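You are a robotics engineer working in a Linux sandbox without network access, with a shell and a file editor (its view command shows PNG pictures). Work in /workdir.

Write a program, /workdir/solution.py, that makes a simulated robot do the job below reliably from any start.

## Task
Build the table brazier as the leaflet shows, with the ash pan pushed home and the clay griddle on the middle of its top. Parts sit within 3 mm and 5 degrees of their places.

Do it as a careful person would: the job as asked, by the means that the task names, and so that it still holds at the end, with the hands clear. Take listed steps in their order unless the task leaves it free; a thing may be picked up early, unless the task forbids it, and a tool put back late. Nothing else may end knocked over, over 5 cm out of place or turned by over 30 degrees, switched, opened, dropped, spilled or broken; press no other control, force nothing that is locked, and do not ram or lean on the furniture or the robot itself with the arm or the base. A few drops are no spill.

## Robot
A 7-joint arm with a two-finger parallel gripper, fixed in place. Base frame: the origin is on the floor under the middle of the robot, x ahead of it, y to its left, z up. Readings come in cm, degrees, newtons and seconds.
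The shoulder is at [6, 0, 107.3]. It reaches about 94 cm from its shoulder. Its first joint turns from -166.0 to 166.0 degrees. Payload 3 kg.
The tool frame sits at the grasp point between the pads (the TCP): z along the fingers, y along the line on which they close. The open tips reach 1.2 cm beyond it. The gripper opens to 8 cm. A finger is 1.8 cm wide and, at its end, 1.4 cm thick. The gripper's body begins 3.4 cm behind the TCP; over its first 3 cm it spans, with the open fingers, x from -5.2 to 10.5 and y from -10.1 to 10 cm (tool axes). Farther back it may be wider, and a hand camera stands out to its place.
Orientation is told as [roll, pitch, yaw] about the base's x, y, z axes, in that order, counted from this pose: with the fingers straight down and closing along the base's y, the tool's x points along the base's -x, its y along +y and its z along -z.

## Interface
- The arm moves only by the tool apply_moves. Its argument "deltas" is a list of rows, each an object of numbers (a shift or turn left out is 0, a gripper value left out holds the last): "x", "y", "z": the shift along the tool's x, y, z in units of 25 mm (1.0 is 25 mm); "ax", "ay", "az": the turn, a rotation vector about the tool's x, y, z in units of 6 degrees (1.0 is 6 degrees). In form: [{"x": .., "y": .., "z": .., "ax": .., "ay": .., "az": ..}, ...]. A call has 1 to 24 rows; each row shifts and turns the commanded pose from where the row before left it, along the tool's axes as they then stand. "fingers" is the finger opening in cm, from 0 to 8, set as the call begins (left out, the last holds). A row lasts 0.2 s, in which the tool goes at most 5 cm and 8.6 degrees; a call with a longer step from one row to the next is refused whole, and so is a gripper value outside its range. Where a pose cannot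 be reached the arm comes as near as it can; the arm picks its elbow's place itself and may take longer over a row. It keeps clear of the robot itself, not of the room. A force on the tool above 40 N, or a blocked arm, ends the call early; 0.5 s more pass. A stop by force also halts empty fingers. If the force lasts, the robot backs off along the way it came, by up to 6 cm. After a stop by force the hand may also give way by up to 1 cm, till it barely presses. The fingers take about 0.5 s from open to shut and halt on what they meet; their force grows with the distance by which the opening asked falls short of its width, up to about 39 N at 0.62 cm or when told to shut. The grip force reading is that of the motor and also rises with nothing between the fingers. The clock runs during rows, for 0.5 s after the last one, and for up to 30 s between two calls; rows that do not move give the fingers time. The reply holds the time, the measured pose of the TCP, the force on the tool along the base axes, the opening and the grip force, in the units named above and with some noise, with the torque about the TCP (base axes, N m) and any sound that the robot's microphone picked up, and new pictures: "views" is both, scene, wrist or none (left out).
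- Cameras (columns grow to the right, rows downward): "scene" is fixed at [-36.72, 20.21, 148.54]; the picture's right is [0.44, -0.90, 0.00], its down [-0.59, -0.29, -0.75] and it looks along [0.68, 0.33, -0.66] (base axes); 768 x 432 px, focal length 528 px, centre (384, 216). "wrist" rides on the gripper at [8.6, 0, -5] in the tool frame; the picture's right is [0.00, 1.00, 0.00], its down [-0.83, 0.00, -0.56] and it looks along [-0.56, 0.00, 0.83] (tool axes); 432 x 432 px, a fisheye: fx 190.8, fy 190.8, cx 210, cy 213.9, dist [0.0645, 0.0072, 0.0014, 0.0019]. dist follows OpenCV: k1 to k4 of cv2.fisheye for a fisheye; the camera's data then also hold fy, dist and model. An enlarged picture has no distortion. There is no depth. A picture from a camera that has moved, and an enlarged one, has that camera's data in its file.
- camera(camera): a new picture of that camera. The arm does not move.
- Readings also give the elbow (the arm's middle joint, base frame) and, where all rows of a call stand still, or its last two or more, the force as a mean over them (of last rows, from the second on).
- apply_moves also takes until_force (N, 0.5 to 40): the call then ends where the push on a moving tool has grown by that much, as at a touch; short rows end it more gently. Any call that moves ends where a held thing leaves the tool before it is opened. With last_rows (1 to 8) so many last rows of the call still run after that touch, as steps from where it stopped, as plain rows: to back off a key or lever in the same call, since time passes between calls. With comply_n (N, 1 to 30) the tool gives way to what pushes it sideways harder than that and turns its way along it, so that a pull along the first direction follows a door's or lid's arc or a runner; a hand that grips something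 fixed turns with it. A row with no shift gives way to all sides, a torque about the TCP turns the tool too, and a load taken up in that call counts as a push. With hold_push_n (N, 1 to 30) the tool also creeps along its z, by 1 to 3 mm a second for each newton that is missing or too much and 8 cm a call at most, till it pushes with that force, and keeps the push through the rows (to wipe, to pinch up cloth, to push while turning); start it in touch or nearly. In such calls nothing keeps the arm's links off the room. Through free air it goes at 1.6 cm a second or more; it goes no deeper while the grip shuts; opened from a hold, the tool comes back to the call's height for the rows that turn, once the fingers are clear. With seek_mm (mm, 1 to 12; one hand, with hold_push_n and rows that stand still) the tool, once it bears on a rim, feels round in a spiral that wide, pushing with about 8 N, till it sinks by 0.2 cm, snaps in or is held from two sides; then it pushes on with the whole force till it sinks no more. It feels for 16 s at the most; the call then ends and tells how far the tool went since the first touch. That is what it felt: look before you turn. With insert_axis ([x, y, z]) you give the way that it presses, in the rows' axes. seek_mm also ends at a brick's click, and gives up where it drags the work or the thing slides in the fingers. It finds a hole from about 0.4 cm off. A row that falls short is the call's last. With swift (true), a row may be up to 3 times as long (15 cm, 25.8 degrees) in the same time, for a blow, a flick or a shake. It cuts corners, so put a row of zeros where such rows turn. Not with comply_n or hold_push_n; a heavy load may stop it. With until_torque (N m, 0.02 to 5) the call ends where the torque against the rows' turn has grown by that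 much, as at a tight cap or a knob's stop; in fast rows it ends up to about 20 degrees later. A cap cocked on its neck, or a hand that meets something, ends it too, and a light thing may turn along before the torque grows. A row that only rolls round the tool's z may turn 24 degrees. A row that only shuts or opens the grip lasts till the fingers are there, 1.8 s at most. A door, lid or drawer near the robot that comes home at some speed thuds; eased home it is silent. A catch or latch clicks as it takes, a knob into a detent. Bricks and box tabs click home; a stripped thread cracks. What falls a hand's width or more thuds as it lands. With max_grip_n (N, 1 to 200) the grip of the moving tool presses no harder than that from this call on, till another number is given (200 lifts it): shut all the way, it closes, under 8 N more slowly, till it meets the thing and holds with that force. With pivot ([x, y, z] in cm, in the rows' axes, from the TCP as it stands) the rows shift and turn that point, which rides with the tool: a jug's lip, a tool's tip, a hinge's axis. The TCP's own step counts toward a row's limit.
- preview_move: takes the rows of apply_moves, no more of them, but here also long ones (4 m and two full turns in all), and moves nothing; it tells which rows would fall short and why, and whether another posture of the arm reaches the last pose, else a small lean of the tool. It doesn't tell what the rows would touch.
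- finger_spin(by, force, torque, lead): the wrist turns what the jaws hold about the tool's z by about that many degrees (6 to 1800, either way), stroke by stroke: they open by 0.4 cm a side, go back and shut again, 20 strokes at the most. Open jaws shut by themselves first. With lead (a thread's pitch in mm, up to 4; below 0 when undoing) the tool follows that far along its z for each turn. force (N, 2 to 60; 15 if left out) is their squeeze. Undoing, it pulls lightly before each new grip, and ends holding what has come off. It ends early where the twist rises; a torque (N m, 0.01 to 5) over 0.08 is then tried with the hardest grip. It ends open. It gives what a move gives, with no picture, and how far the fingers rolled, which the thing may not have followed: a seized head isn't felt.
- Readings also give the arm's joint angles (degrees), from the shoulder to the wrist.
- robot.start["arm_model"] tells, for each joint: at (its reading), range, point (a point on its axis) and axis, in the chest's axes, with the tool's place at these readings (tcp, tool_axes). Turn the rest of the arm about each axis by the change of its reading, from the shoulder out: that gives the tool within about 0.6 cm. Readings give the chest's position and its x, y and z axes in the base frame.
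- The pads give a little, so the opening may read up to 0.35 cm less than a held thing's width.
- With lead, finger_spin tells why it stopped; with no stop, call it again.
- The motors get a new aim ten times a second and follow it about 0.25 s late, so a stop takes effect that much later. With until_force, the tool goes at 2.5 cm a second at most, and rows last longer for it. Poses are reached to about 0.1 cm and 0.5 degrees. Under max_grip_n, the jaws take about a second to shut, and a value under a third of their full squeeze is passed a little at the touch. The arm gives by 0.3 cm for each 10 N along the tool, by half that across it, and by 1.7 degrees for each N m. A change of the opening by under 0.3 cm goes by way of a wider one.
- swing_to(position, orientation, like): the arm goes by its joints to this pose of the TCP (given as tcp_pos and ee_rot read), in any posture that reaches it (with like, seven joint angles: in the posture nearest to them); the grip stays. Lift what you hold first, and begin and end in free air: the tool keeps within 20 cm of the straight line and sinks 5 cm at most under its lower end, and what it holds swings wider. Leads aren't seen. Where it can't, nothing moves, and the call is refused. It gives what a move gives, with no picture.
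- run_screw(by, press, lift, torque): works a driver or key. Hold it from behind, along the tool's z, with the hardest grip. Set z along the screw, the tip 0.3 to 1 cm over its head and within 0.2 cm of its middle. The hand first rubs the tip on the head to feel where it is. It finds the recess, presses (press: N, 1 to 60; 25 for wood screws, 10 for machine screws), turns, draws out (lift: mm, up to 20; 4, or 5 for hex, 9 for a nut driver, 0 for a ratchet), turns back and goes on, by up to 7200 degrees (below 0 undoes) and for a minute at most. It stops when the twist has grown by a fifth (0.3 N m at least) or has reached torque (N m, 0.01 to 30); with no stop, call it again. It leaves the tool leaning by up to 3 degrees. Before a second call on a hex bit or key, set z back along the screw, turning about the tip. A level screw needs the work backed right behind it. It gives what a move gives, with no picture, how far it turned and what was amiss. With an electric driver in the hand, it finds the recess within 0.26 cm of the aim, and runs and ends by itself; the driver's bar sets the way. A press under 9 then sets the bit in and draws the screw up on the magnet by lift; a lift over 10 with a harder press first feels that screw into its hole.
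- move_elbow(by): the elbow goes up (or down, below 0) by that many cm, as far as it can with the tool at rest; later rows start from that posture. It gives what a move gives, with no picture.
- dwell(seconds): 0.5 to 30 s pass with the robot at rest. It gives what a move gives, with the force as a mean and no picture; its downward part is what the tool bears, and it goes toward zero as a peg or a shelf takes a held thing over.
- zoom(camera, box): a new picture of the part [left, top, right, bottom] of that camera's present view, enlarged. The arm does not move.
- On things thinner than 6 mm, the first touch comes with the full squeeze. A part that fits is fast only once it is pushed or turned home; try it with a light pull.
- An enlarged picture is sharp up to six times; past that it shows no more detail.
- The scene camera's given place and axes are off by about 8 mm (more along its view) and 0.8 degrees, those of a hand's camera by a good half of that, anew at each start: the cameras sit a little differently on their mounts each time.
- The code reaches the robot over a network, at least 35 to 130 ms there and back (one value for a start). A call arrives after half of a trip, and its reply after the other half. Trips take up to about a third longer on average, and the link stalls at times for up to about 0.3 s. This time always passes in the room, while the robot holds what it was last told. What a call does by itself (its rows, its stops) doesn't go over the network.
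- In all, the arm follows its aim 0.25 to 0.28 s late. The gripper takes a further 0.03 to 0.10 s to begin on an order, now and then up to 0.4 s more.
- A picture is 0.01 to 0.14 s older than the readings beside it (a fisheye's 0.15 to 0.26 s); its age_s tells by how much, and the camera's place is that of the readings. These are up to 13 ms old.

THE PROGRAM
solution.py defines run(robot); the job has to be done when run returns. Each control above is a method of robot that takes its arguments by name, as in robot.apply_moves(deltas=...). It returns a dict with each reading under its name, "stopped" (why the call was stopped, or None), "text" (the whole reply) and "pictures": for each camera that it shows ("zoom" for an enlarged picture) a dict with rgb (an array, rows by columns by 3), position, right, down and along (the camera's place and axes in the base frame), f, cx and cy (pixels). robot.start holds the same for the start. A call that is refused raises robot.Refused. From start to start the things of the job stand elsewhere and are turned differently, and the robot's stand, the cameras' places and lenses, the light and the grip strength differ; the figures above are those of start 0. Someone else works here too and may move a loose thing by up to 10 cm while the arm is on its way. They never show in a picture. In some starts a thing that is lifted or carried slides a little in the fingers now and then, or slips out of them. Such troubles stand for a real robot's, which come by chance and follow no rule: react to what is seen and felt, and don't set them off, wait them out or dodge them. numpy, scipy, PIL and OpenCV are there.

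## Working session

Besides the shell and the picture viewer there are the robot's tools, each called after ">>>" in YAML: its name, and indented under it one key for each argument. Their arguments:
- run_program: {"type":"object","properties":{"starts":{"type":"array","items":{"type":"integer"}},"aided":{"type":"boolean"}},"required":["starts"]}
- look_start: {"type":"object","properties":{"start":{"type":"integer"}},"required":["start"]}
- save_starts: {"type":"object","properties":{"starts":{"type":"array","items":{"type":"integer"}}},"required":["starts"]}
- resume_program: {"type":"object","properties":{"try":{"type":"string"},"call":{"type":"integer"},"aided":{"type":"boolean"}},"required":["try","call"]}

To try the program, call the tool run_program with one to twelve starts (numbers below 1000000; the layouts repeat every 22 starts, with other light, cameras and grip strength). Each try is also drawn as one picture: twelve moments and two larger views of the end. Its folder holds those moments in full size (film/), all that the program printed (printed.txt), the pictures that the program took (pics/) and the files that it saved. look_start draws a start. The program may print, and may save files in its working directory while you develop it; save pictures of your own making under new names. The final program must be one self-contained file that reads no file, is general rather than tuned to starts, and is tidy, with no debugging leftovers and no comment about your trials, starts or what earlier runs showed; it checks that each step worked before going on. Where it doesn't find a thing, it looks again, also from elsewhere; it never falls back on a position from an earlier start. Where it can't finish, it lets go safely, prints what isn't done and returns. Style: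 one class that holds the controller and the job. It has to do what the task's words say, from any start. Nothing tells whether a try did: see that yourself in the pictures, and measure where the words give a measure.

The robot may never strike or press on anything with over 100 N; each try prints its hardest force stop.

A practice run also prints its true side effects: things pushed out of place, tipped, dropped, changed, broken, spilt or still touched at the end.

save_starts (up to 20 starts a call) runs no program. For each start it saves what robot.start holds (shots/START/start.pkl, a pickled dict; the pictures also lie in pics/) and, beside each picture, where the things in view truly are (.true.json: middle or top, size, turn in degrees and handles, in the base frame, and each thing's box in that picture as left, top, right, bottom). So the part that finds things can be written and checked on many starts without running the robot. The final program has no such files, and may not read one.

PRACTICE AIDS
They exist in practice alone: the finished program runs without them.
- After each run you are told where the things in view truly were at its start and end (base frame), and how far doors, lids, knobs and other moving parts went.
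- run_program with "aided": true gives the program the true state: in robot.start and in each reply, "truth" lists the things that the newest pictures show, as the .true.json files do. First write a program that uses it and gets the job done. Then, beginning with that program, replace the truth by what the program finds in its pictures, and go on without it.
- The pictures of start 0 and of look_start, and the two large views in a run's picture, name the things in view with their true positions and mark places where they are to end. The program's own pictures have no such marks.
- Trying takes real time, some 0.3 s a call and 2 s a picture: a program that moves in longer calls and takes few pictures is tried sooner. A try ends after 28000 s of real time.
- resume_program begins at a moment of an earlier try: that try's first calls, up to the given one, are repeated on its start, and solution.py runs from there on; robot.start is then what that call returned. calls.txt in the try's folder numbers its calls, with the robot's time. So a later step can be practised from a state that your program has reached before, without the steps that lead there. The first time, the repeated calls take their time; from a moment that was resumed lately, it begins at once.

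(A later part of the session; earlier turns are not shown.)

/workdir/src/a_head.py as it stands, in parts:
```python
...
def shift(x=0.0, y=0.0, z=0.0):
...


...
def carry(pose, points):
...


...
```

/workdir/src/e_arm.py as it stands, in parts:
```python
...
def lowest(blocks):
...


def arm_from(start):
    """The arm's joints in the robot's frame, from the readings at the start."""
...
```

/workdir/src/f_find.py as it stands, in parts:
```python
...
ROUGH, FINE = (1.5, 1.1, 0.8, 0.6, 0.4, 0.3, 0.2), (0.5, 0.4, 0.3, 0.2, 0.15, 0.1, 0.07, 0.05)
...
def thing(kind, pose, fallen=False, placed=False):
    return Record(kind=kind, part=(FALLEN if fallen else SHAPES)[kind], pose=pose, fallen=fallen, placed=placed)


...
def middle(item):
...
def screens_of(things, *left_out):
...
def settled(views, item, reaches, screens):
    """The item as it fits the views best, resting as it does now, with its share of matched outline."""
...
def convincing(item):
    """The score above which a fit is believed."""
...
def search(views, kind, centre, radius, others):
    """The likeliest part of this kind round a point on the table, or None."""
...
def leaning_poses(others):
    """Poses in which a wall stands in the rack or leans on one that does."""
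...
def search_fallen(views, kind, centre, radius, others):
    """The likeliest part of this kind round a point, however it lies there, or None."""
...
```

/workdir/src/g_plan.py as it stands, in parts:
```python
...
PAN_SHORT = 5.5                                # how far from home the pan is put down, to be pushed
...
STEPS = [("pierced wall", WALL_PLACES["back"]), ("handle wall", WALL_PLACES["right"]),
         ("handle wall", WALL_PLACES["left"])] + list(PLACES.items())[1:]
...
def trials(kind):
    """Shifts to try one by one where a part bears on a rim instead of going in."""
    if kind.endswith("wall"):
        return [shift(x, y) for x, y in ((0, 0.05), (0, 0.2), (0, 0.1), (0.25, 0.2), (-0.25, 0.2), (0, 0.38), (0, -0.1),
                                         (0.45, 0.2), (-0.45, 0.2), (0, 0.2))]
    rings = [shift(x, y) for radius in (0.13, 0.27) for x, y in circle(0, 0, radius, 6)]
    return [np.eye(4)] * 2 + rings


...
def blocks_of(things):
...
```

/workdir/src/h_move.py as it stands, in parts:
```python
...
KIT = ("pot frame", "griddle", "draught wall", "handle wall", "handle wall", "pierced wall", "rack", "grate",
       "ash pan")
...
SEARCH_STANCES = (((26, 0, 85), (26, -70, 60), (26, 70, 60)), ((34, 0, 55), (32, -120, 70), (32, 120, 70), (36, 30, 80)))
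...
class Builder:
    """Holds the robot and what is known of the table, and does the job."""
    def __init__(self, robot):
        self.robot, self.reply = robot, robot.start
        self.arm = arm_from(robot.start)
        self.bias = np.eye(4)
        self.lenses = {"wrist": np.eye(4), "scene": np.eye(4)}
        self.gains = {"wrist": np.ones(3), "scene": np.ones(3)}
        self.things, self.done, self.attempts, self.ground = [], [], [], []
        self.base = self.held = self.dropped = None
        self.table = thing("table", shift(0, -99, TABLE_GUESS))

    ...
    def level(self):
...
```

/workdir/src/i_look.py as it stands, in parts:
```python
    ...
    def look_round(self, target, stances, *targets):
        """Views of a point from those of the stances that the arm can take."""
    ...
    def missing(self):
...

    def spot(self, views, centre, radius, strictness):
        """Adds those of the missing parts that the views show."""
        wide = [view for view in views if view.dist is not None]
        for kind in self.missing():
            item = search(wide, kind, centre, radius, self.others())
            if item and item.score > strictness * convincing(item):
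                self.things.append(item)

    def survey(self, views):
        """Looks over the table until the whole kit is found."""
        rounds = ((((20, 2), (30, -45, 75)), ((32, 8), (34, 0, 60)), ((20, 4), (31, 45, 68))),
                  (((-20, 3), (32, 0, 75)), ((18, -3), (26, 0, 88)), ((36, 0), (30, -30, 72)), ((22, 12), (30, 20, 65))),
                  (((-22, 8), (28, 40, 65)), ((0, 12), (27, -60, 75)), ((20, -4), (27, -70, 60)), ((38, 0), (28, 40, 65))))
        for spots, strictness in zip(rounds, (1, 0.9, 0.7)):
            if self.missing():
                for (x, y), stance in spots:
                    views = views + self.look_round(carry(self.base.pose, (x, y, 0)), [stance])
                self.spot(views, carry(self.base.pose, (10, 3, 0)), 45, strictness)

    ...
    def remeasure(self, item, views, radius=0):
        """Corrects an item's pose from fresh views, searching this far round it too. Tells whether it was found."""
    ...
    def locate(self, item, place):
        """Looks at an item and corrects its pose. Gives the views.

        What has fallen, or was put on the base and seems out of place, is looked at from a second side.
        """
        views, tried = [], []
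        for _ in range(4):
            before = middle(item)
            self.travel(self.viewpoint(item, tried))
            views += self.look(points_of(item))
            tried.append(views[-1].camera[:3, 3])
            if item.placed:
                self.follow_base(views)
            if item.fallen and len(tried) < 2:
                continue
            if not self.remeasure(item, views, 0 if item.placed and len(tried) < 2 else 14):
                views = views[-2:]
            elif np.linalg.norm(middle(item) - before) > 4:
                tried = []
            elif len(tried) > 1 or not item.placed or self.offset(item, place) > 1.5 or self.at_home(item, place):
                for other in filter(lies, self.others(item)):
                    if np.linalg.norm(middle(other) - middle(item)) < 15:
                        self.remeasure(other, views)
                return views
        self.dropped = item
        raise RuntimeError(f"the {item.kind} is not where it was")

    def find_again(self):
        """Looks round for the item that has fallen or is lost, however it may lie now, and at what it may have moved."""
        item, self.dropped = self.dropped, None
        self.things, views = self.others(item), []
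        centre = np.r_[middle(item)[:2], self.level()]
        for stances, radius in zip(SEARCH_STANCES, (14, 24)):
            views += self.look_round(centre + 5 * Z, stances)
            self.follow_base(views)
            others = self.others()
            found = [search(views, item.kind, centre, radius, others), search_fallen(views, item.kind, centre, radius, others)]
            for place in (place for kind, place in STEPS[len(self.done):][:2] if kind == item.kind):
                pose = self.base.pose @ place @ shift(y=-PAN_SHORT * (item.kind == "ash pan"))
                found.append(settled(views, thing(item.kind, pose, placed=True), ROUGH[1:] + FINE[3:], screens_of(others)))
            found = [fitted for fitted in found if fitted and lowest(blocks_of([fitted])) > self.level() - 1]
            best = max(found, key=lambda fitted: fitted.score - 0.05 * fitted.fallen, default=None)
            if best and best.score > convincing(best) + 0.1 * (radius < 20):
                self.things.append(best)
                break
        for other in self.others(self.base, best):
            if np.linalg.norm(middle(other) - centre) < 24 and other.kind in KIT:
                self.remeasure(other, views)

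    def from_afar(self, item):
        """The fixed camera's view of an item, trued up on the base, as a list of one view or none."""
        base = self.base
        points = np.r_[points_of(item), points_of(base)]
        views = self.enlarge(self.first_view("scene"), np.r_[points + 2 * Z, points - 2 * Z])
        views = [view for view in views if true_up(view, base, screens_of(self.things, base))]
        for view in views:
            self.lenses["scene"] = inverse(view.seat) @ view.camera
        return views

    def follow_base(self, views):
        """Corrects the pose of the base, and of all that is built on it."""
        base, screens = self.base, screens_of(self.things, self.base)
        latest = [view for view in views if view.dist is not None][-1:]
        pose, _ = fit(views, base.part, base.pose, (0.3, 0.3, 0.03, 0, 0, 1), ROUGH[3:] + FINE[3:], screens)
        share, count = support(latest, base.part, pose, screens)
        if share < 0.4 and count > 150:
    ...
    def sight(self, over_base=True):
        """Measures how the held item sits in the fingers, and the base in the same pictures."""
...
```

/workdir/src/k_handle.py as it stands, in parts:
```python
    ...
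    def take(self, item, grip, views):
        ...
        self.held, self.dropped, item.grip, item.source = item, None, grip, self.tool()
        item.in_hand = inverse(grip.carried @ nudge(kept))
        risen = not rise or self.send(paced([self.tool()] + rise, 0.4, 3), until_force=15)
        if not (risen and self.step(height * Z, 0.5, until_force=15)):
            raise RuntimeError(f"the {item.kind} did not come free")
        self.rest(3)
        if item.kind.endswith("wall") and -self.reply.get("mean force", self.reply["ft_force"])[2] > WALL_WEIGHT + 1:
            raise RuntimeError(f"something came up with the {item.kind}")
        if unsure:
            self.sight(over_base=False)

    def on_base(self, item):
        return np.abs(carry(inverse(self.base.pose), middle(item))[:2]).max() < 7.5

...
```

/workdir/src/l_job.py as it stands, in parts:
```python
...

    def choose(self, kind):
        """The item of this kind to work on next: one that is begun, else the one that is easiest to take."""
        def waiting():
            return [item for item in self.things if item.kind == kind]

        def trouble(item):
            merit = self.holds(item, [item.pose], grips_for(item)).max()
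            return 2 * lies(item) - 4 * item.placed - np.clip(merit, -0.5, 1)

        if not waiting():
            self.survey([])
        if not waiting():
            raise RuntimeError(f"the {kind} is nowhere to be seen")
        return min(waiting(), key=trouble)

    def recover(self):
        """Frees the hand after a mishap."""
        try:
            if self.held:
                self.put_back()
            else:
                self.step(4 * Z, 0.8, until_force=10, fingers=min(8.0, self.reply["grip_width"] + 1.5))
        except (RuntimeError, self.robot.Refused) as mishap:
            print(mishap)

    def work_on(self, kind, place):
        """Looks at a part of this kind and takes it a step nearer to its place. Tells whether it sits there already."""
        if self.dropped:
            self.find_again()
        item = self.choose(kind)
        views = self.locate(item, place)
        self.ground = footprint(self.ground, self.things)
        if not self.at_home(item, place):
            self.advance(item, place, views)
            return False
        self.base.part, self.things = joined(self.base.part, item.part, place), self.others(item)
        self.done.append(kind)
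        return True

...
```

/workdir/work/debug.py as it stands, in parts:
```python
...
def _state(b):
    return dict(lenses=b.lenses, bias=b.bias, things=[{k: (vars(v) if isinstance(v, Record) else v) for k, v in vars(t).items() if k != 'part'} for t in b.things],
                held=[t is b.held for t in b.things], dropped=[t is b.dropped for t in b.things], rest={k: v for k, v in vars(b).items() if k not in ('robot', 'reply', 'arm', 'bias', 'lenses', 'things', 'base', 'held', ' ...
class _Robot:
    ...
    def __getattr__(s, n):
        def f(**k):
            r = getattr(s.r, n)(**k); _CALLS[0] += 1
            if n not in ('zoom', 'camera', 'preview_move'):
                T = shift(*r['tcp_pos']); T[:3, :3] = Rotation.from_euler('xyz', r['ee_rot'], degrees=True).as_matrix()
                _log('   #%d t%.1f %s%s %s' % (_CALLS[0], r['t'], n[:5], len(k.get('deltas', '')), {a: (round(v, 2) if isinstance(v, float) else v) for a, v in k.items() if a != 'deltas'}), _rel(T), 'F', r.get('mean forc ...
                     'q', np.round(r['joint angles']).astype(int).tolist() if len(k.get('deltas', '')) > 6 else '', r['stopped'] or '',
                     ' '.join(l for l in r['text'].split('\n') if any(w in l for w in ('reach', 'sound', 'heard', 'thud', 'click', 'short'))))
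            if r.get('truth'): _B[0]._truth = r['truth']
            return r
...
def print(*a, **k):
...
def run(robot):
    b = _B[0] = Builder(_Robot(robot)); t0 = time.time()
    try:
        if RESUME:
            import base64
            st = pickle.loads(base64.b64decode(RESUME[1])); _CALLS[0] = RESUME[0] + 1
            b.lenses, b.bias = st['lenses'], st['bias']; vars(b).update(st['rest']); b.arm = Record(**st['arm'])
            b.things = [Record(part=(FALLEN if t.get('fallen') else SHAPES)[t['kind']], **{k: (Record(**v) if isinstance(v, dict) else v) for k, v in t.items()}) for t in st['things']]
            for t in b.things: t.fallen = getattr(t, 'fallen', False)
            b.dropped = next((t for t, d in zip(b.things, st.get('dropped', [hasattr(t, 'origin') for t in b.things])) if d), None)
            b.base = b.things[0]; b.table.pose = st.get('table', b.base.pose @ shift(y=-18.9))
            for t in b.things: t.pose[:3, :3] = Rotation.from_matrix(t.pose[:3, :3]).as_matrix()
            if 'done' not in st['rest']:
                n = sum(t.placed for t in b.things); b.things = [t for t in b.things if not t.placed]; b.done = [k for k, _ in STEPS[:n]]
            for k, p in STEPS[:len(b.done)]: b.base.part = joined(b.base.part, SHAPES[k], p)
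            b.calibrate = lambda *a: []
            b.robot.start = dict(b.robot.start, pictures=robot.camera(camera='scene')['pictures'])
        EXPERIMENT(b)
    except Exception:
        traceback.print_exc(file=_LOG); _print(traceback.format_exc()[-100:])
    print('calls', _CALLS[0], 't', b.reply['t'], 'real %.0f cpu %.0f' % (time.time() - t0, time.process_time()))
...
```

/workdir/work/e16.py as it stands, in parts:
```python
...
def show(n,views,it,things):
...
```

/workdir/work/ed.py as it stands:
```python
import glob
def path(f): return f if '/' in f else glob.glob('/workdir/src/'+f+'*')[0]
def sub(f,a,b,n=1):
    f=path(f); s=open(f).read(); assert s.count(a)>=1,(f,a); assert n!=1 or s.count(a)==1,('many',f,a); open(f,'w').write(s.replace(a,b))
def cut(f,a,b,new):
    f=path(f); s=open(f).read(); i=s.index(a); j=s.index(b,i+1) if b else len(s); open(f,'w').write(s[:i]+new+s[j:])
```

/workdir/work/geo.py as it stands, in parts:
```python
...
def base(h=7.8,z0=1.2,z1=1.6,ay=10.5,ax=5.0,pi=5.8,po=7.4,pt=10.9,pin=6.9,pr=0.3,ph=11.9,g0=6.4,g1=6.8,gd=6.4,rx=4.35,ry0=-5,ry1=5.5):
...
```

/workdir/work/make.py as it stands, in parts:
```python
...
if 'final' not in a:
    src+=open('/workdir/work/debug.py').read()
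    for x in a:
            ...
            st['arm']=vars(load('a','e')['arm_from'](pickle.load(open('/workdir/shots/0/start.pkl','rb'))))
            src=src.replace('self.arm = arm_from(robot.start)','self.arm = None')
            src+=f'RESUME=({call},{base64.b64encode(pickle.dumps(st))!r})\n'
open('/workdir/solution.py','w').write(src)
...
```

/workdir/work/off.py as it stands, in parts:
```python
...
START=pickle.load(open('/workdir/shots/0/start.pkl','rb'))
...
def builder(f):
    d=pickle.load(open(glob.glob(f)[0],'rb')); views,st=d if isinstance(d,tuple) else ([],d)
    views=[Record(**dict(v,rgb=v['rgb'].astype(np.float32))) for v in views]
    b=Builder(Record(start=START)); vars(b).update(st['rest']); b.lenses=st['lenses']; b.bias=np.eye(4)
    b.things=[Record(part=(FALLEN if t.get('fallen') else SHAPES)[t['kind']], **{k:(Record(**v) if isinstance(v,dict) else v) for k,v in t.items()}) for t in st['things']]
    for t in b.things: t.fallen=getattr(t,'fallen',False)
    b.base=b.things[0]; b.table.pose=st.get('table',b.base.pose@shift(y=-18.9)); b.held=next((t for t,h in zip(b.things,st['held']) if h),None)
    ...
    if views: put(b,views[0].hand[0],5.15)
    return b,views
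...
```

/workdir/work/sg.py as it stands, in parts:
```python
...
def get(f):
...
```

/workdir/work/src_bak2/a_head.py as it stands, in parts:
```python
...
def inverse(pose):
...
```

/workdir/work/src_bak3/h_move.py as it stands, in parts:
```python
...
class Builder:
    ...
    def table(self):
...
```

```bash
cd /workdir; work/lg.sh 063_start527 'INSTALL ash' 60 190; tail -12 runs/063_start527/log.txt | cut -c1-150
```

```text
INSTALL ash pan call 223 cpu 146
ROUND call 223
 #224 t508.8 12 (35.22 -7.32 14.81 | 0.0 -4.8 -50.8) F [-1.1, -0.3, -0.7] w 1.34 0.0 
REMEASURE ash pan True (32.61 -0.48 0.02 | 0.0 0.0 -146.1) change (-1.33 -3.24 0.00 | -0.0 -0.0 1.2) d037_re_ash_pan
TAKE ash pan (-0.00 -1.60 1.60 | 0.0 -0.0 90.0) open 3.3 scoop 0 short 0.0
 #227 t512.8 4 {fingers: 3.3} (31.68 1.15 7.64 | 0.2 -0.3 -56.4) F [0.7, 0.1, -0.4] w 3.33 0.1
REMEASURE ash pan True (32.59 -0.48 0.01 | 0.0 0.0 -146.1) change (0.02 -0.02 -0.01 | 0.0 -0.0 0.0) d038_re_ash_pan
 #230 t515.9 3 {uf: 6} (31.83 0.66 4.07 | -0.1 0.2 -56.3) F [0.6, 0.5, -0.1] w 3.33 0.1
 #231 t517.9 7 {uf: 5} (31.85 0.90 1.65 | -0.1 0.1 -56.3) F [0.2, 0.9, -0.1] w 3.33 0.0 
 #232 t519.5 4 {fingers: 0.0} (31.85 0.90 1.64 | -0.1 0.1 -56.4) F [-0.14, 0.12, -0.03] w 1.41 21.9
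 #233 t521.5 7 {uf: 15} @(32.66 -0.44 3.05 | -0.1 -0.2 -146.4) F [0.1, -0.3, -1.1] w 1.36 22.3 
 #234 t522.7 3 (31.87 0.90 4.67 | -0.2 0.1 -56.4) F [0.17, 0.12, -0.7] w 1.36 21.8
SIGHT ash pan base (-0.00 0.00 0.00 | 0.0 0.0 -0.0) item (32.47 -0.15 0.83 | -4.1 -0.0 -146.6) from grip (0.22 -0.02 2.16 | -0.2 3.9 0.3) [0.80/119] d039_sight_ash_pan
 #236 t530.9 24 (10.52 -10.95 21.56 | -0.4 -2.6 48.1) F [0.9, 1.2, -1.6] w 1.35 22.4 
 #237 t532.5 13 (4.99 -15.83 20.56 | -0.6 -3.5 69.7) F [1.0, 1.0, 0.3] w 0.01 16.1 STOP 6: the held thing left the tool heard: thud
RAISE in travel the ash pan slipped out of the fingers
PRINT the ash pan slipped out of the fingers
 #238 t534.7 6 {uf: 10, fingers: 1.51} (4.94 -15.82 24.54 | -0.5 -3.4 69.7) F [-1.2, 0.8, -0.9] w 1.52 0.0 heard: thud
AGAIN call 238
 #239 t536.4 5 (9.61 -6.70 23.13 | -0.1 20.0 56.8) F [0.2, 0.5, -0.8] w 1.52 0.0
 #241 t540.1 11 (3.45 -9.10 23.38 | 0.2 -4.9 -13.9) F [0.2, 0.5, 0.2] w 1.52 0.2 
 #243 t545.5 19 (9.61 -13.45 23.31 | -0.3 -4.7 126.8) F [-0.4, -0.3, 0.6] w 1.52 0.1 
 BASE (-0.06 -0.07 -0.00 | -0.0 0.0 0.1) 0.72/2453
 #245 t560.6 10 (1.69 -18.47 29.36 | 0.1 -10.1 56.2) F [0.4, 0.2, -0.8] w 1.52 0.0 
 #247 t565.6 17 (10.27 -10.24 29.37 | -0.1 4.7 176.3) F [-1.4, 0.3, 0.7] w 1.52 0.0 
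 #249 t569.7 13 (7.40 -9.21 33.37 | -0.2 14.8 86.3) F [-0.1, -1.0, -0.2] w 1.52 0.0 
 BASE (0.01 0.01 -0.02 | -0.0 0.0 -0.0) 0.71/4905
REMEASURE rack True (17.47 -6.34 0.04 | 0.0 -0.0 -1.0) change (-0.07 0.00 -0.00 | -0.0 -0.0 0.7) d040_re_rack
FOUND d041_again
ROUND call 250
 #251 t593.6 11 (19.83 1.91 22.63 | 0.1 9.9 8.2) F [-0.5, -0.3, 0.3] w 1.52 0.0 
 #253 t596.5 7 (27.07 1.88 25.21 | -0.1 -5.1 49.1) F [0.3, -0.1, 0.8] w 1.52 0.1 
 #255 t599.6 8 (20.58 0.78 23.20 | -0.2 3.2 99.4) F [-0.6, -0.2, 0.7] w 1.52 0.1 
SPOT d042_spot missing [ash pan] 
 base 0.74 (0.00 0.00 0.00 | -0.0 0.0 0.0) 
 leaflet 0.00 (3.07 20.33 0.54 | 60.2 0.0 -0.2) 
 pot frame 0.89 (-21.78 12.01 0.04 | -0.0 -0.0 90.1) 
 griddle 0.79 (-22.40 -10.16 0.05 | -0.0 -0.0 44.3) 
 rack 0.78 (17.47 -6.34 0.04 | 0.0 -0.0 -1.0) 
 grate 0.95 (27.50 10.89 0.04 | -0.0 -0.0 84.5)
 #257 t605.0 12 (-20.19 2.45 24.33 | -0.1 9.8 87.4) F [-0.8, -0.1, 0.7] w 1.52 0.1 
 #259 t609.3 13 (21.39 0.84 18.15 | 0.2 22.8 52.3) F [0.1, -0.7, 0.3] w 1.52 0.1 
 #261 t612.0 6 (21.02 8.15 22.26 | -0.3 0.1 76.0) F [0.4, 0.5, 0.8] w 1.52 0.1
SPOT d043_spot missing [ash pan] 
 base 0.74 (0.00 0.00 0.00 | -0.0 0.0 0.0) 
 leaflet 0.00 (3.07 20.33 0.54 | 60.2 0.0 -0.2) 
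 pot frame 0.89 (-21.78 12.01 0.04 | -0.0 -0.0 90.1) 
 griddle 0.79 (-22.40 -10.16 0.05 | -0.0 -0.0 44.3) 
 rack 0.78 (17.47 -6.34 0.04 | 0.0 -0.0 -1.0) 
 grate 0.95 (27.50 10.89 0.04 | -0.0 -0.0 84.5)
 #263 t618.0 12 (-19.87 5.59 20.32 | -0.1 0.1 129.3) F [-0.4, -0.1, 0.2] w 1.52 0.1 
 #265 t622.7 16 (0.82 12.10 19.57 | 0.3 10.0 11.4) F [-0.5, 0.2, -0.1] w 1.52 0.1 
 #267 t625.6 7 (15.91 -2.54 19.36 | 0.2 -5.2 -19.6) F [-1.0, 0.2, 0.0] w 1.52 0.2 
 #269 t630.0 14 (37.66 -3.26 20.27 | -0.2 -0.0 82.2) F [-0.1, -0.5, 0.7] w 1.52 0.0 
SPOT d044_spot missing [] 
 base 0.74 (0.00 0.00 0.00 | -0.0 0.0 0.0) 
 leaflet 0.00 (3.07 20.33 0.54 | 60.2 0.0 -0.2) 
 pot frame 0.89 (-21.78 12.01 0.04 | -0.0 -0.0 90.1) 
 griddle 0.79 (-22.40 -10.16 0.05 | -0.0 -0.0 44.3) 
 rack 0.78 (17.47 -6.34 0.04 | 0.0 -0.0 -1.0) 
             ~~~~~~^^^^^^^^^^^^^^^^^^^^^^^^^^^^^^^^^^^^^^^^^^
  File "solution.py", line 898, in search
    for pose in likely_poses(wide, SHAPES[kind], rest, np.arange(0, period, 10), centre, radius, screens)]
                ~~~~~~~~~~~~^^^^^^^^^^^^^^^^^^^^^^^^^^^^^^^^^^^^^^^^^^^^^^^^^^^^^^^^^^^^^^^^^^^^^^^^^^^^^
  File "solution.py", line 536, in likely_poses
    score = score + cv2.matchTemplate(layer, mask, cv2.TM_CCORR)
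                    ~~~~~~~~~~~~~~~~~^^^^^^^^^^^^^^^^^^^^^^^^^^^
cv2.error: OpenCV(4.12.0) :-1: error: (-5:Bad argument) in function 'matchTemplate'
> Overload resolution failed:
>  - image is not a numpy array, neither a scalar
>  - Expected Ptr<cv::UMat> for argument 'image'
```

```bash
cd /workdir; grep -h -A12 'TAKE ash pan' runs/06[23]*/log.txt runs/059*/log.txt | grep SIGHT | sed 's/.*item/item/; s/d0.*//' | cut -c1-150 | head -50
```

```text
item (34.62 -15.85 3.01 | -0.6 -0.1 -28.5) from grip (0.05 -0.02 -0.04 | -0.1 0.4 -0.1) ['0.85/88']  
item (34.75 -10.42 3.02 | 1.2 -0.1 -1.2) from grip (-0.18 -0.01 0.11 | 0.0 -1.2 -0.1) ['0.63/87']  
item (35.77 -9.01 2.89 | 0.6 0.3 9.7) from grip (0.02 -0.01 0.04 | 0.1 -0.7 -0.0) ['0.89/87']  
item (35.68 -4.34 3.10 | 0.1 0.1 169.3) from grip (-0.16 -0.01 -0.03 | -0.1 0.2 -0.1) ['0.99/129']  
item (27.09 4.89 2.98 | 0.8 0.0 60.3) from grip (0.03 -0.01 0.02 | -0.0 -0.8 -0.0) ['0.92/88']  
item (33.68 -5.24 2.94 | 1.0 -0.1 -22.8) from grip (-0.05 0.01 0.12 | 0.0 -1.1 0.1) ['0.83/86']  
item (32.17 -9.76 3.09 | -1.3 -0.1 -0.3) from grip (-0.16 0.00 -0.08 | -0.1 0.9 0.1) ['0.86/101']  
item (35.84 -8.09 2.90 | 0.4 -0.0 -8.0) from grip (-0.08 -0.03 0.15 | 0.1 -0.4 -0.2) ['0.80/88']  
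item (39.01 -3.88 3.01 | 0.9 -0.0 177.7) from grip (-0.25 -0.03 -0.01 | -0.1 -1.1 -0.2) ['0.84/84']  
item (38.02 -12.58 3.00 | 1.0 0.2 0.2) from grip (-0.15 -0.03 0.08 | -0.2 -1.4 -0.1) ['0.80/86']  
item (37.32 -13.40 3.06 | 1.1 0.1 4.4) from grip (0.04 0.00 0.07 | -0.2 -1.0 0.1) ['0.88/88']  
item (37.35 -5.12 2.96 | 0.7 0.2 5.2) from grip (-0.03 -0.07 -0.07 | -0.1 -0.8 -0.3) ['0.81/89']  
item (37.54 -9.96 2.88 | 1.5 0.1 6.7) from grip (-0.13 -0.01 0.22 | 0.1 -1.5 0.1) ['0.74/88']  
item (36.72 -12.25 3.01 | 0.5 0.2 2.2) from grip (0.04 -0.02 0.03 | -0.2 -0.4 -0.0) ['0.83/88']  
item (32.47 -0.15 0.83 | -4.1 -0.0 -146.6) from grip (0.22 -0.02 2.16 | -0.2 3.9 0.3) ['0.80/119']  
item (36.88 -13.96 2.94 | 1.2 0.3 -4.2) from grip (0.10 -0.04 0.23 | -0.0 -1.3 -0.1) ['0.83/88']  
item (35.72 -13.89 3.09 | -0.0 0.1 -5.8) from grip (0.01 -0.02 0.05 | 0.0 0.1 -0.3) ['0.80/105']  
item (35.63 -5.00 3.13 | 0.2 -0.1 173.2) from grip (-0.10 -0.04 -0.21 | -0.2 0.4 -0.1) ['0.97/130']  
item (39.54 -14.21 3.11 | 0.0 0.3 90.2) from grip (0.08 -0.03 -0.04 | -0.2 -0.2 -0.1) ['0.95/88']  
item (34.17 -12.59 2.96 | 0.6 0.1 -17.4) from grip (-0.08 -0.02 0.07 | 0.0 -0.6 -0.1) ['0.93/103']  
item (35.01 -8.92 3.01 | 0.4 -0.1 -0.1) from grip (-0.02 0.01 0.07 | -0.1 -0.6 0.1) ['0.84/87']  
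item (35.10 -12.66 3.05 | -1.9 -0.1 0.1) from grip (-0.17 0.00 0.05 | 0.2 1.9 -0.0) ['0.96/85']  
item (36.62 -9.75 3.01 | 0.3 -0.1 8.7) from grip (-0.01 -0.03 0.12 | -0.1 -0.5 0.3) ['0.84/86']  
item (34.66 -15.68 2.96 | 0.2 0.1 -28.1) from grip (-0.17 -0.04 0.08 | -0.1 -0.2 -0.1) ['0.85/103']  
item (34.80 -10.64 2.95 | 0.8 0.3 -1.1) from grip (-0.06 -0.04 0.19 | -0.2 -0.8 -0.3) ['0.79/88']  
item (35.66 -11.95 3.06 | 1.2 0.1 6.1) from grip (0.06 -0.00 0.03 | 0.1 -1.1 0.0) ['0.82/88']  
item (37.64 -9.91 2.95 | 0.6 0.1 6.9) from grip (-0.10 0.00 0.12 | 0.1 -0.6 -0.1) ['0.81/86']  
item (34.32 -11.73 3.04 | 0.9 0.0 -26.6) from grip (-0.07 -0.03 0.06 | -0.1 -0.8 0.1) ['0.71/87']  
item (36.76 -12.47 3.07 | 0.3 0.4 2.0) from grip (-0.13 -0.04 0.12 | -0.2 -0.3 0.1) ['0.77/87']  
item (39.53 1.35 3.01 | 0.5 0.2 -18.2) from grip (-0.06 -0.04 0.16 | -0.1 -0.5 -0.3) ['0.82/87']  
item (33.29 -3.86 2.79 | 0.6 -0.3 -147.2) from grip (-0.10 -0.04 0.34 | 0.0 -0.6 0.0) ['0.77/86']  
item (37.14 -13.71 2.97 | 0.4 0.1 -3.9) from grip (-0.09 -0.00 0.17 | 0.3 -0.8 0.1) ['0.64/87']  
item (35.58 -13.61 2.99 | 0.9 0.4 -6.1) from grip (-0.14 -0.02 0.05 | -0.2 -0.6 0.0) ['0.71/86']  
item (38.52 0.93 2.93 | 0.2 -0.4 171.5) from grip (-0.08 -0.01 -0.08 | -0.1 0.6 0.1) ['0.98/120']  
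item (39.65 -13.95 2.98 | 0.6 0.3 90.5) from grip (-0.07 -0.00 0.00 | -0.1 -0.5 0.1) ['0.96/88']  
item (34.12 -12.58 3.05 | 0.2 0.2 -17.2) from grip (0.15 -0.02 -0.01 | -0.1 -0.3 -0.1) ['0.95/88']  
item (34.92 -8.76 2.93 | -0.8 0.2 0.2) from grip (-0.01 -0.02 0.15 | -0.1 0.5 0.2) ['0.76/86']  
item (36.72 -9.84 3.02 | 0.3 0.2 8.8) from grip (0.01 -0.00 0.05 | 0.0 -0.6 0.0) ['0.88/88']  
```

```bash
cd /workdir; grep -h -B3 'SIGHT ash pan' runs/063*/log.txt | grep 'apply3 {}' | sed 's/.*F /F /' | cut -c1-70 | head -14; sed -n '/^def likely_poses/,/^def tumbled/p' src/d_vision.py
```

```text
F [-0.02, 0.16, -1.73] T [-0.09, 0.08, 0.02] w 1.37 38.1 q   
F [0.17, 0.12, -0.7] T [-0.04, -0.01, -0.05] w 1.36 21.8 q   
F [-0.13, -0.07, -1.68] T [-0.09, 0.04, -0.02] w 1.36 24.8 q   
F [-0.27, -0.06, -1.73] T [-0.07, 0.01, 0.01] w 1.37 44.6 q   
F [-0.3, -0.2, -2.1] T [-0.11, -0.01, -0.01] w 1.37 44.0 q   
F [-0.06, -0.01, -1.51] T [0.12, 0.02, 0.01] w 1.39 22.5 q   
F [0.09, 0.04, -1.81] T [0.0, -0.09, 0.0] w 1.39 22.2 q   
F [-0.28, -0.23, -1.74] T [-0.06, 0.01, 0.0] w 1.4 32.9 q   
F [0.06, 0.04, -1.58] T [-0.07, 0.02, -0.01] w 1.39 28.9 q   
F [-0.21, 0.03, -1.6] T [-0.08, 0.03, 0.04] w 1.37 28.7 q   
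F [0.1, -0.04, -1.91] T [-0.09, 0.06, 0.0] w 1.37 29.0 q   
F [-0.21, 0.02, -1.44] T [-0.07, 0.06, 0.0] w 1.38 30.2 q   
F [-0.02, -0.17, -1.62] T [-0.11, 0.01, -0.01] w 1.38 21.3 q   
F [0.2, -0.4, -1.5] T [-0.06, 0.0, 0.01] w 1.38 21.1 q   
def likely_poses(views, part, rest, yaws, centre, radius, screens, count=20):
    """Places round `centre` at which the views agree on a part's tints, the best first."""
    cell, storey = 0.4, 0.8
    points, tints, weights = stencil(part, rest)
    half = int(np.linalg.norm(points[:, :2], axis=1).max() / cell) + 2
    cells = int(radius / cell)
    line = np.arange(-cells - half, cells + half + 1) * cell
    storeys = (points[:, 2] // storey).astype(int)
    maps = [(tint_maps(view.rgb), uncovered(view, screens + [view.hand])) for view in views]
    layers = []
    for number, tint in set(zip(storeys, tints)):
        chosen = (storeys == number) & (tints == tint)
        grid = np.stack(np.meshgrid(line, line, points[chosen, 2].mean()), -1)[:, :, 0] + centre
        layers.append((agreement(views, maps, grid, tint), chosen))
    peaks = []
    for yaw in yaws:
        spots = np.round(carry(turn(Z, yaw), points)[:, :2] / cell).astype(int) + half
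        score = 0
        for layer, chosen in layers:
            mask = np.zeros((2 * half + 1, 2 * half + 1), np.float32)
            np.add.at(mask, (spots[chosen, 1], spots[chosen, 0]), weights[chosen])
            score = score + cv2.matchTemplate(layer, mask, cv2.TM_CCORR)
        for row, column in np.argwhere((score == cv2.dilate(score, np.ones((5, 5)))) & (score > 0.1)):
            place = centre + cell * np.array([column - cells, row - cells, 0])
            peaks.append((score[row, column], yaw, place))
    kept = []
    for score, yaw, place in sorted(peaks, key=lambda peak: -peak[0]):
        if all(np.linalg.norm(place - other) > 1.5 or abs(wrap(yaw - angle)) > 16 for angle, other in kept):
            kept.append((yaw, place))
            if len(kept) == count:
                break
    return [shift(*place) @ turn(Z, yaw) @ rest for yaw, place in kept]


def tumbled_poses(views, part, rest, tint, centre, radius, screens, alike, count=24):
```

View /workdir/runs/063_start527/d039_sight_ash_pan.jpg

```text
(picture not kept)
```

```bash
cd /workdir; cat > work/q2.py <<'E'
import glob,re,numpy as np,collections
rows=collections.defaultdict(list)
for f in sorted(glob.glob('/workdir/runs/0[4-6]*/log.txt')):
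    if f.split('/')[3]<'041': continue
    L=open(f).read().split('\n')
    for i,l in enumerate(L):
        if l.startswith('TAKE'):
            kind=l[5:l.index(' (')]; s=[]; out='ok'
            for m in L[i+1:]:
                if m.startswith(('TAKE','ROUND','AGAIN','INSTALL')): break
                if m.startswith('SIGHT'):
                    v=[float(x) for x in re.search(r'from grip \((.*?)\)',m).group(1).replace('|','').split()]
                    s.append((v,'base (-0.00 0.00 0.00' in m or 'base (0.00 0.00 0.00' in m or re.search(r'base \(-?0.00 -?0.00 -?0.00',m) is not None))
                if m.startswith('PRINT') and out=='ok': out=m[6:40]
            if s and s[0][1]: rows[kind].append((np.linalg.norm(s[0][0][:3]),s[0][0],out,f.split('/')[3]))
for k,r in rows.items():
    d=np.array([x[0] for x in r]); print(k,len(r),np.percentile(d,[50,90,97]).round(2))
    for x in sorted(r,key=lambda x:-x[0])[:8]:
        if x[0]>0.55: print('    %.2f'%x[0],x[1],x[2],x[3])
E
python3 work/q2.py
```

```text
handle wall 96 [0.28 0.5  0.85]
    1.33 [-0.24, 0.05, 1.31, -1.0, -0.3, -0.3] the handle wall slipped out of the 041_start404
    1.18 [-0.02, -0.01, 1.18, 0.4, 17.9, -0.2] the handle wall slipped out of the 043_start301
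    0.93 [-0.31, -0.05, 0.88, -0.4, 12.5, 0.5] ok 043_start301
    0.83 [0.18, -0.02, 0.81, 0.0, 12.3, 0.3] the handle wall slipped out of the 041_start411
    0.61 [0.57, -0.04, 0.2, -0.4, -35.6, 0.2] ok 041_start407
    0.58 [0.56, -0.0, 0.14, -0.2, -37.1, 0.1] ok 063_start529
    0.56 [0.55, 0.01, 0.09, 0.9, -39.6, -0.9] ok 059_start503
ash pan 70 [0.13 0.24 0.27]
    2.17 [0.22, -0.02, 2.16, -0.2, 3.9, 0.3] the ash pan slipped out of the fin 063_start527
grate 56 [0.11 0.17 0.19]
pot frame 55 [0.08 0.17 0.29]
    0.56 [0.01, -0.03, 0.56, 0.0, -0.1, -0.2] ok 059_start504
griddle 57 [0.15 0.27 0.36]
draught wall 5 [0.29 0.48 0.55]
    0.57 [0.07, -0.0, -0.57, 0.1, 0.3, 0.0] ok 058_start301
pierced wall 1 [0.21 0.21 0.21]
```

```bash
cd /workdir; for r in runs/034* runs/035* runs/041* runs/059* runs/062* runs/063*; do s=$(grep -h 'PRINT.*slipped' $r/log.txt | sed 's/PRINT the //; s/ slipped.*//' | tr '\n' ','); [ -n "$s" ] && echo "$(basename $r): $s"; done; echo; for r in runs/06[23]*; do awk '/TAKE ash pan/{f=1} f&&/SIGHT/{n++} f&&n==1&&/apply(1[0-9]|2[0-9]|[5-9]) \{\}/{printf "%s %s %s %s; ", $3,$5,$6,$7} n==2{exit}' $r/log.txt; echo; done | head -24
```

```text
041_start400: handle wall,handle wall,handle wall,
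041_start403: ash pan,
041_start404: handle wall,handle wall,
041_start405: griddle,
041_start411: handle wall,
059_start503: grate,
059_start504: grate,grate,
059_start506: handle wall,
062_start514: handle wall,handle wall,handle wall,handle wall,
062_start517: griddle,
062_start523: griddle,
063_start526: pierced wall,
063_start527: pierced wall,ash pan,
063_start532: grate,grate,
063_start533: grate,
063_start535: handle wall,

apply24 (-0.02 -20.84 7.51; 
apply24 (0.06 -21.32 10.10; 

apply24 (-0.18 -21.02 12.20; 

apply21 (28.27 4.16 4.58; 
apply5 (32.12 -11.37 4.75; apply19 (33.42 -6.75 14.60; 
apply24 (-0.06 -21.23 12.32; 
apply24 (38.09 -11.52 4.87; apply8 (38.04 -14.46 4.91; apply20 (39.08 -10.07 14.55; 
apply24 (-0.10 -21.03 12.20; 
apply24 (-0.06 -21.00 14.90; apply5 (0.16 -20.90 3.67; 
apply24 (-0.12 -20.93 12.77; 

apply24 (-0.02 -20.99 12.19; 

apply24 (10.52 -10.95 21.56; apply13 (4.99 -15.83 20.56; apply5 (9.61 -6.70 23.13; apply11 (3.45 -9.10 23.38; apply19 (9.61 -13.45 23.31; apply10 (1.69 -18.47 29.36; apply17 (10.27 -10.24 29.37; apply13 (7.40 -9.21 33.37; apply11 (19.83 1.91 22.63; apply7 (27.07 1.88 25.21; apply8 (20.58 0.78 23.20; apply12 (-20.19 2.45 24.33; apply13 (21.39 0.84 18.15; apply6 (21.02 8.15 22.26; apply12 (-19.87 5.59 20.32; apply16 (0.82 12.10 19.57; apply7 (15.91 -2.54 19.36; apply14 (37.66 -3.26 20.27; apply14 (-0.15 -34.21 14.52; apply5 (0.65 -35.33 14.55; apply9 (-1.08 -33.58 14.43; apply5 (-0.07 -34.18 14.59; apply8 (-15.44 -38.13 40.87; apply20 (-8.31 -41.39 38.86; apply5 (-17.25 -38.16 40.80; apply24 (-24.47 -35.57 38.66; 
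apply24 (0.01 -21.16 12.13; 
apply24 (-0.09 -20.94 9.81; 
apply17 (41.02 -14.06 4.37; apply9 (36.39 -16.23 14.31; 
apply24 (-0.04 -21.31 7.55; 
apply20 (34.38 -7.28 14.67; 
apply24 (-0.07 -21.17 12.74; 
apply24 (-0.14 -21.42 7.52; 
apply24 (0.05 -20.97 9.98; 
```

```bash
cd /workdir/work; cat > p1.py <<'E'
from ed import *
sub('f','''    if kind.endswith("wall"):
        guesses += leaning_poses(others)
''','''    if kind.endswith("wall"):
        guesses += [pose for pose in leaning_poses(others) if np.linalg.norm(pose[:2, 3] - centre[:2]) < radius + 6]
''')
cut('i','    def spot(self','    def survey(self','''    def on_table(self, item):
        return carry(inverse(self.table.pose), middle(item))[1] > -1 and lowest(blocks_of([item])) > self.level() - 1

    def spot(self, views, centre, radius, strictness):
        """Adds those of the missing parts that the views show."""
        wide = [view for view in views if view.dist is not None]
        for kind in self.missing() if wide else ():
            item = search(wide, kind, centre, radius, self.others())
            if item and item.score > strictness * convincing(item) and self.on_table(item):
                self.things.append(item)

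''')
cut('i','    def find_again(self','    def from_afar(self','''    def find_again(self):
        """Looks round for the item that has fallen or is lost, however it may lie now, and at what it may have moved.

        Where an earlier find proved false, the search begins once more at the place where the item was lost.
        """
        item, self.dropped = self.dropped, None
        self.things, views, best = self.others(item), [], None
        if item.lost_at is not None:
            self.mirages.append(middle(item))
        centre = np.r_[middle(item)[:2], self.level()] if item.lost_at is None else item.lost_at
        centre = centre + max(4 - carry(inverse(self.table.pose), centre)[1], 0) * self.table.pose[:3, 1]

        def credit(fitted):
            refuted = sum(np.linalg.norm(middle(fitted) - mirage) < 2 for mirage in self.mirages)
            remote = max(np.linalg.norm(middle(fitted)[:2] - centre[:2]) - 10, 0)
            return fitted.score - 0.05 * fitted.fallen - 0.1 * refuted - remote / 100

        for stances, radius in zip(SEARCH_STANCES, (14, 24)):
            views += self.look_round(centre + 5 * Z, stances)
            if not views:
                continue
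            self.follow_base(views)
            others = self.others()
            found = [search(views, item.kind, centre, radius, others), search_fallen(views, item.kind, centre, radius, others)]
            for place in (place for kind, place in STEPS[len(self.done):][:2] if kind == item.kind):
                pose = self.base.pose @ place @ shift(y=-PAN_SHORT * (item.kind == "ash pan"))
                found.append(settled(views, thing(item.kind, pose, placed=True), ROUGH[1:] + FINE[3:], screens_of(others)))
            found = [fitted for fitted in found if fitted and self.on_table(fitted) and fitted.score > convincing(fitted)]
            best = max(found, key=credit, default=None)
            if best and (credit(best) > convincing(best) + 0.05 or radius > 20):
                best.lost_at = centre
                self.things.append(best)
                break
        for other in self.others(self.base, best) if views else ():
            if np.linalg.norm(middle(other) - centre) < 24 and other.kind in KIT:
                self.remeasure(other, views)

''')
sub('i','''                        self.remeasure(other, views)
                return views''','''                        self.remeasure(other, views)
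                item.lost_at, self.mirages = None, []
                return views''')
sub('f','pose=pose, fallen=fallen, placed=placed)','pose=pose, fallen=fallen, placed=placed,\n                  lost_at=None)')
sub('h','self.things, self.done, self.attempts, self.ground = [], [], [], []','self.things, self.done, self.attempts, self.mirages, self.ground = [], [], [], [], []')
sub('h','''        self.arm = arm_from(robot.start)
''','''        self.troubles = (RuntimeError, ValueError, LookupError, cv2.error, robot.Refused)
        self.arm = arm_from(robot.start)
''')
sub('l','except (RuntimeError, self.robot.Refused) as mishap','except self.troubles as mishap',2)
sub('l','''    def choose(self, kind):''','''    def choose(self, kind, place):''')
sub('l','''        if not waiting():
            raise RuntimeError(f"the {kind} is nowhere''','''        if not waiting():
            self.dropped = thing(kind, self.base.pose @ place)
            raise RuntimeError(f"the {kind} is nowhere''')
sub('l','item = self.choose(kind)','item = self.choose(kind, place)')
sub('k','''        if unsure:
            self.sight(over_base=False)
''','''        if unsure:
            self.sight(over_base=False)
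            if (item.in_hand @ grip.carried)[2, 3] > 0.8:
                raise RuntimeError(f"the {item.kind} has slid towards the finger tips")
''')
sub('/workdir/work/debug.py',"'_truth') and not callable(v)","'_truth', 'troubles') and not callable(v)")
sub('/workdir/work/debug.py',"for t in b.things: t.fallen = getattr(t, 'fallen', False)","for t in b.things: t.fallen = getattr(t, 'fallen', False); t.lost_at = getattr(t, 'lost_at', None)")
sub('/workdir/work/off.py',"for t in b.things: t.fallen=getattr(t,'fallen',False)","for t in b.things: t.fallen=getattr(t,'fallen',False); t.lost_at=getattr(t,'lost_at',None)")
sub('/workdir/work/off.py',"Builder(Record(start=START))","Builder(Record(start=START,Refused=RuntimeError))")
sub('/workdir/work/debug.py',"            if r.get('truth'): _B[0]._truth = r['truth']","            if r.get('truth'): _B[0]._truth = r['truth']")
E
python3 p1.py; cat xone.py; cat e25.py; cat dev.py; python3 make.py 063_start526:41 xone.py
```

```text
def EXPERIMENT(b):
    _print('installed', b.install(*STEPS[len(b.done)]))
from off import *
# e25.py RUN/stateN.pkl : what the planner would do
for f in sys.argv[1:]:
    b,views=builder('/workdir/runs/'+f); B=inverse(b.base.pose); log=[]
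    if not views: put(b,b.base.pose@shift(0,0,25)@DOWN)
    kind,place=STEPS[len(b.done)]; b.ground=footprint(b.ground,b.things)
    it=b.choose(kind); print(f,[(rel(B@t.pose),t is it) for t in b.things if t.kind==kind])
    class Stop(Exception): pass
    def take(item,grip,views):
        log.append('TAKE %s open %.1f scoop %.0f short %.1f cost %.2f merit %.1f'%(rel(grip.carried@DOWN),grip.opening,gap(grip.pose,grip.carried)[1],grip.short,grip.cost,b.holds(item,[item.pose],[grip])[0,0]))
        if hasattr(grip,"place"): raise Stop
    def slide(item,press,off,views): log.append('SLIDE %s %s at %s'%((B[:3,:3]@off).round(1),'shove'*(press.way is not None),rel(B@press.pose@DOWN))); item.pose=shift(*off)@item.pose
    def put_down(pose): log.append('PUT '+rel(B@pose)); it.pose=pose; it.fallen=True
    b.take,b.slide,b.put_down=take,slide,put_down; t=time.time()
    try:
        for _ in range(3): b.advance(it,place,[])
    except Stop: pass
    except RuntimeError as e: log.append(str(e))
    print('   %.0fs'%(time.time()-t),*log,flush=True)
import sys,pickle,glob,os
sys.path.insert(0,'/workdir/work')
from mont import mont
def load(*names):
    g={}
    src=''.join(open(f).read() for f in sorted(glob.glob('/workdir/src/*.py')) if not names or os.path.basename(f)[0] in names)
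    exec(compile(src,'src','exec'),g)
    return g
2244 lines
```

>>> resume_program:
  try: "063_start526"
  call: 41

```text
start 526: the program ran to its end; ended at 124 s after 10 calls; force stops 0; side effects: none; picture: runs/064_start526/film.png
truly, at the start (base frame, cm): pierced wall middle [48.3, 26.9, 79.3], turned -40.0 degrees; handle wall middle [57.8, 36.3, 75.8], turned -34.0 degrees; handle wall middle [45.7, 60.5, 75.5], turned -42.0 degrees; draught wall middle [46.1, 24.4, 79.3], turned -40.0 degrees; ash pan middle [71.6, 23.4, 75.7], turned -63.0 degrees; fire grate middle [80.1, 41.6, 75.5], turned 47.0 degrees; pot frame middle [31.1, 71.1, 75.0], turned -45.0 degrees; clay griddle middle [14.5, 60.7, 75.5], turned 39.0 degrees; wall rack middle [50.1, 29.0, 75.1], turned -40.0 degrees; brazier base middle [37.2, 46.4, 79.9], turned -45.0 degrees
truly, at the end (base frame, cm): pierced wall middle [42.9, 52.0, 80.3], turned -45.0 degrees; handle wall middle [57.8, 36.3, 75.8], turned -34.0 degrees; handle wall middle [45.7, 60.5, 75.5], turned -42.0 degrees; draught wall middle [46.1, 24.4, 79.3], turned -40.0 degrees; ash pan middle [71.6, 23.4, 75.7], turned -63.0 degrees; fire grate middle [80.1, 41.6, 75.5], turned 47.0 degrees; pot frame middle [31.1, 71.1, 75.0], turned -45.0 degrees; clay griddle middle [14.5, 60.7, 75.5], turned 39.0 degrees; brazier base middle [37.2, 46.4, 79.9], turned -45.0 degrees; brazier leaflet middle [61.4, 66.4, 87.3], turned -45.0 degrees; wall rack middle [50.1, 29.0, 75.1], turned -40.0 degrees
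installed True
calls 51 t 123.5 real 38 cpu 17
```

```bash
cd /workdir/work; cat ../src/e_arm.py; python3 e25.py 063_start529/state214.pkl 063_start524/state81.pkl 063_start524/state93.pkl
```

```text
# ---------------------------------------------------------------- arm and hand

DOWN = turn(Y, 180)                            # the tool with its fingers straight down
TIP = 1.15                                     # how far the finger tips reach beyond the TCP
CAMERA_MOUNT = shift(8.62, 0, -5.04) @ turn(Y, -34.27) @ turn(Z, 90)
HAND = np.array([[(-2.3, -10.2, -6), (2.3, 10.2, -3.4)], [(-3.1, -10.2, -10.5), (3.1, 10.2, -6)],
                 [(-5.3, -1.8, -8.8), (-2, 1.8, -3.9)], [(6.9, -1.4, -9), (10.6, 1.4, -4.6)],
                 [(3, -0.7, -10.2), (7, 0.7, -6.5)], [(-4.5, -9.5, -15), (4.5, 10.2, -10.5)]])


def hand_boxes(opening):
    """The hand's body and fingers in the tool frame."""
    finger = np.array([[(-0.9, 0, -0.6), (0.9, 1.4, TIP)], [(-1, 0.4, -1.4), (1, 1.9, -0.6)],
                       [(-1.05, 0.4, -3.4), (1.05, 2.5, -1.4)]]) + opening / 2 * Y
    return np.concatenate([HAND, finger, np.sort(finger * (1, -1, 1), axis=1)])


def blocks_at(pose, boxes):
    """Boxes as rows of centre, three axes and half sizes."""
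    rows = np.empty((len(boxes), 5, 3))
    rows[:, 0], rows[:, 1:4], rows[:, 4] = carry(pose, boxes.mean(1)), pose[:3, :3].T, np.ptp(boxes, axis=1) / 2
    return rows


def clearance(these, those):
    """The least gap between two sets of blocks, below zero if they overlap (separating axes)."""
    radius = np.linalg.norm(these[:, None, 4], axis=2) + np.linalg.norm(those[:, 4], axis=1)
    i, j = np.nonzero(np.linalg.norm(these[:, None, 0] - those[:, 0], axis=2) < radius + 4)
    if not len(i):
        return 4.0
    a, b = these[i], those[j]
    mixed = np.cross(a[:, 1:4, None], b[:, None, 1:4]).reshape(-1, 9, 3)
    axes = np.concatenate([a[:, 1:4], b[:, 1:4], unit(mixed + 1e-7 * a[:, 1:2])], 1)
    width = sum(np.abs(axes @ c[:, 1:4].transpose(0, 2, 1)) @ c[:, 4, :, None] for c in (a, b))
    apart = np.abs(axes @ (a[:, 0] - b[:, 0])[:, :, None]) - width
    return min(4.0, float(apart.max(1).min()))


def lowest(blocks):
    return float(np.min(blocks[:, 0, 2] - np.sum(np.abs(blocks[:, 1:4, 2]) * blocks[:, 4], 1)))


def arm_from(start):
    """The arm's joints in the robot's frame, from the readings at the start."""
    model, chest = start["arm_model"], np.array(start["chest position"])
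    tool = shift(*(chest + model["tcp"]))
    tool[:3, :3] = Rotation.from_matrix(np.transpose(model["tool_axes"])).as_matrix()
    return Record(at=np.radians(model["at"]), limits=np.radians(model["range"]).T, tool=tool,
                  points=chest + model["point"], axes=unit(np.array(model["axis"])))


def forward(arm, joints):
    """For rows of joint angles (radians): tool poses, and each joint's point and axis."""
    frame = np.tile(np.eye(4), (len(joints), 1, 1))
    points, axes = np.empty((2, len(joints), 7, 3))
    for n, (point, axis) in enumerate(zip(arm.points, arm.axes)):
        points[:, n], axes[:, n] = frame[:, :3, :3] @ point + frame[:, :3, 3], frame[:, :3, :3] @ axis
        angle = (joints[:, n] - arm.at[n])[:, None, None]
        skew = np.cross(np.eye(3), axis)
        step = np.tile(np.eye(4), (len(joints), 1, 1))
        step[:, :3, :3] += np.sin(angle) * skew + (1 - np.cos(angle)) * (skew @ skew)
        step[:, :3, 3] = point - step[:, :3, :3] @ point
        frame = frame @ step
    return frame @ arm.tool, points, axes


def postures(arm, poses, seeds=None):
    """Joint angles with the elbow up for these tool poses, and for each the room left (degrees).

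    The room is the least distance of a joint from its end or of the elbow from straight;
    it is below zero where the pose is out of reach.
    """
    poses = np.reshape(poses, (-1, 4, 4))
    low, high = arm.limits.copy()
    low[3], low[5] = np.radians(27), np.radians(-20)
    if seeds is None:
        bearing = heading((poses[:, :3, 3] - 12 * poses[:, :3, 2] - arm.points[0]).T)
        level = Rotation.from_matrix(poses[:, :3, :3] @ DOWN[:3, :3]).as_quat()
        yaw = 2 * np.degrees(np.arctan2(level[:, 2], level[:, 3]))
        seeds = np.tile([0.0, 25, 0, 100, 0, 60, 0], (len(poses), 1))
        seeds[:, 0], seeds[:, 6] = bearing, wrap(bearing - yaw + 45) - 45
        seeds = np.radians(seeds)
    joints = np.array(np.broadcast_to(seeds, (len(poses), 7)))
    for sweep in range(40):
        reached, points, axes = forward(arm, joints)
        twist = Rotation.from_matrix(poses[:, :3, :3] @ reached[:, :3, :3].transpose(0, 2, 1)).as_rotvec()
        error = np.c_[poses[:, :3, 3] - reached[:, :3, 3], 30 * twist]
        jacobian = np.concatenate([np.cross(axes, reached[:, None, :3, 3] - points), 30 * axes], 2)
        wish = 0.3 * (np.exp(-5 * (joints - low)) - np.exp(-5 * (high - joints)))
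        wish[:, 2] -= 0.3 * joints[:, 2]
        wish *= sweep < 30
        square = jacobian.transpose(0, 2, 1) @ jacobian + np.eye(6) * (8 if sweep < 12 else 0.5)
        rest = error[..., None] - jacobian.transpose(0, 2, 1) @ wish[..., None]
        step = wish + (jacobian @ np.linalg.solve(square, rest))[..., 0]
        step /= np.maximum(1, np.abs(step).max(1, keepdims=True) / 0.35)
        joints = np.clip(joints + step, low, high)
    room = np.degrees(np.minimum(joints - low, high - joints).min(1))
    return joints, np.where(np.linalg.norm(error, axis=1) < 0.05, room, -1.0)


def wrist_blocks(arm, joints):
    """Blocks round the forearm and the wrist."""
    _, (points,), (axes,) = forward(arm, joints[None])
    offset = unit(points[6] - points[5] - axes[6] * np.dot(points[6] - points[5], axes[6]))
    return np.array([[points[5] + 4.2 * offset, offset, axes[5], axes[6], (9.4, 5.5, 6)],
                     [points[5] - 14 * axes[4], axes[4], axes[5], np.cross(axes[4], axes[5]), (18, 10, 5)]])


def outward(arm, pose):
    """The level direction from the shoulder to a pose."""
    return unit((pose[:3, 3] - arm.points[0]) * (1, 1, 0))Traceback (most recent call last):
  File "/workdir/work/e25.py", line 7, in <module>
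    it=b.choose(kind); print(f,[(rel(B@t.pose),t is it) for t in b.things if t.kind==kind])
TypeError: Builder.choose() missing 1 required positional argument: 'place'
```

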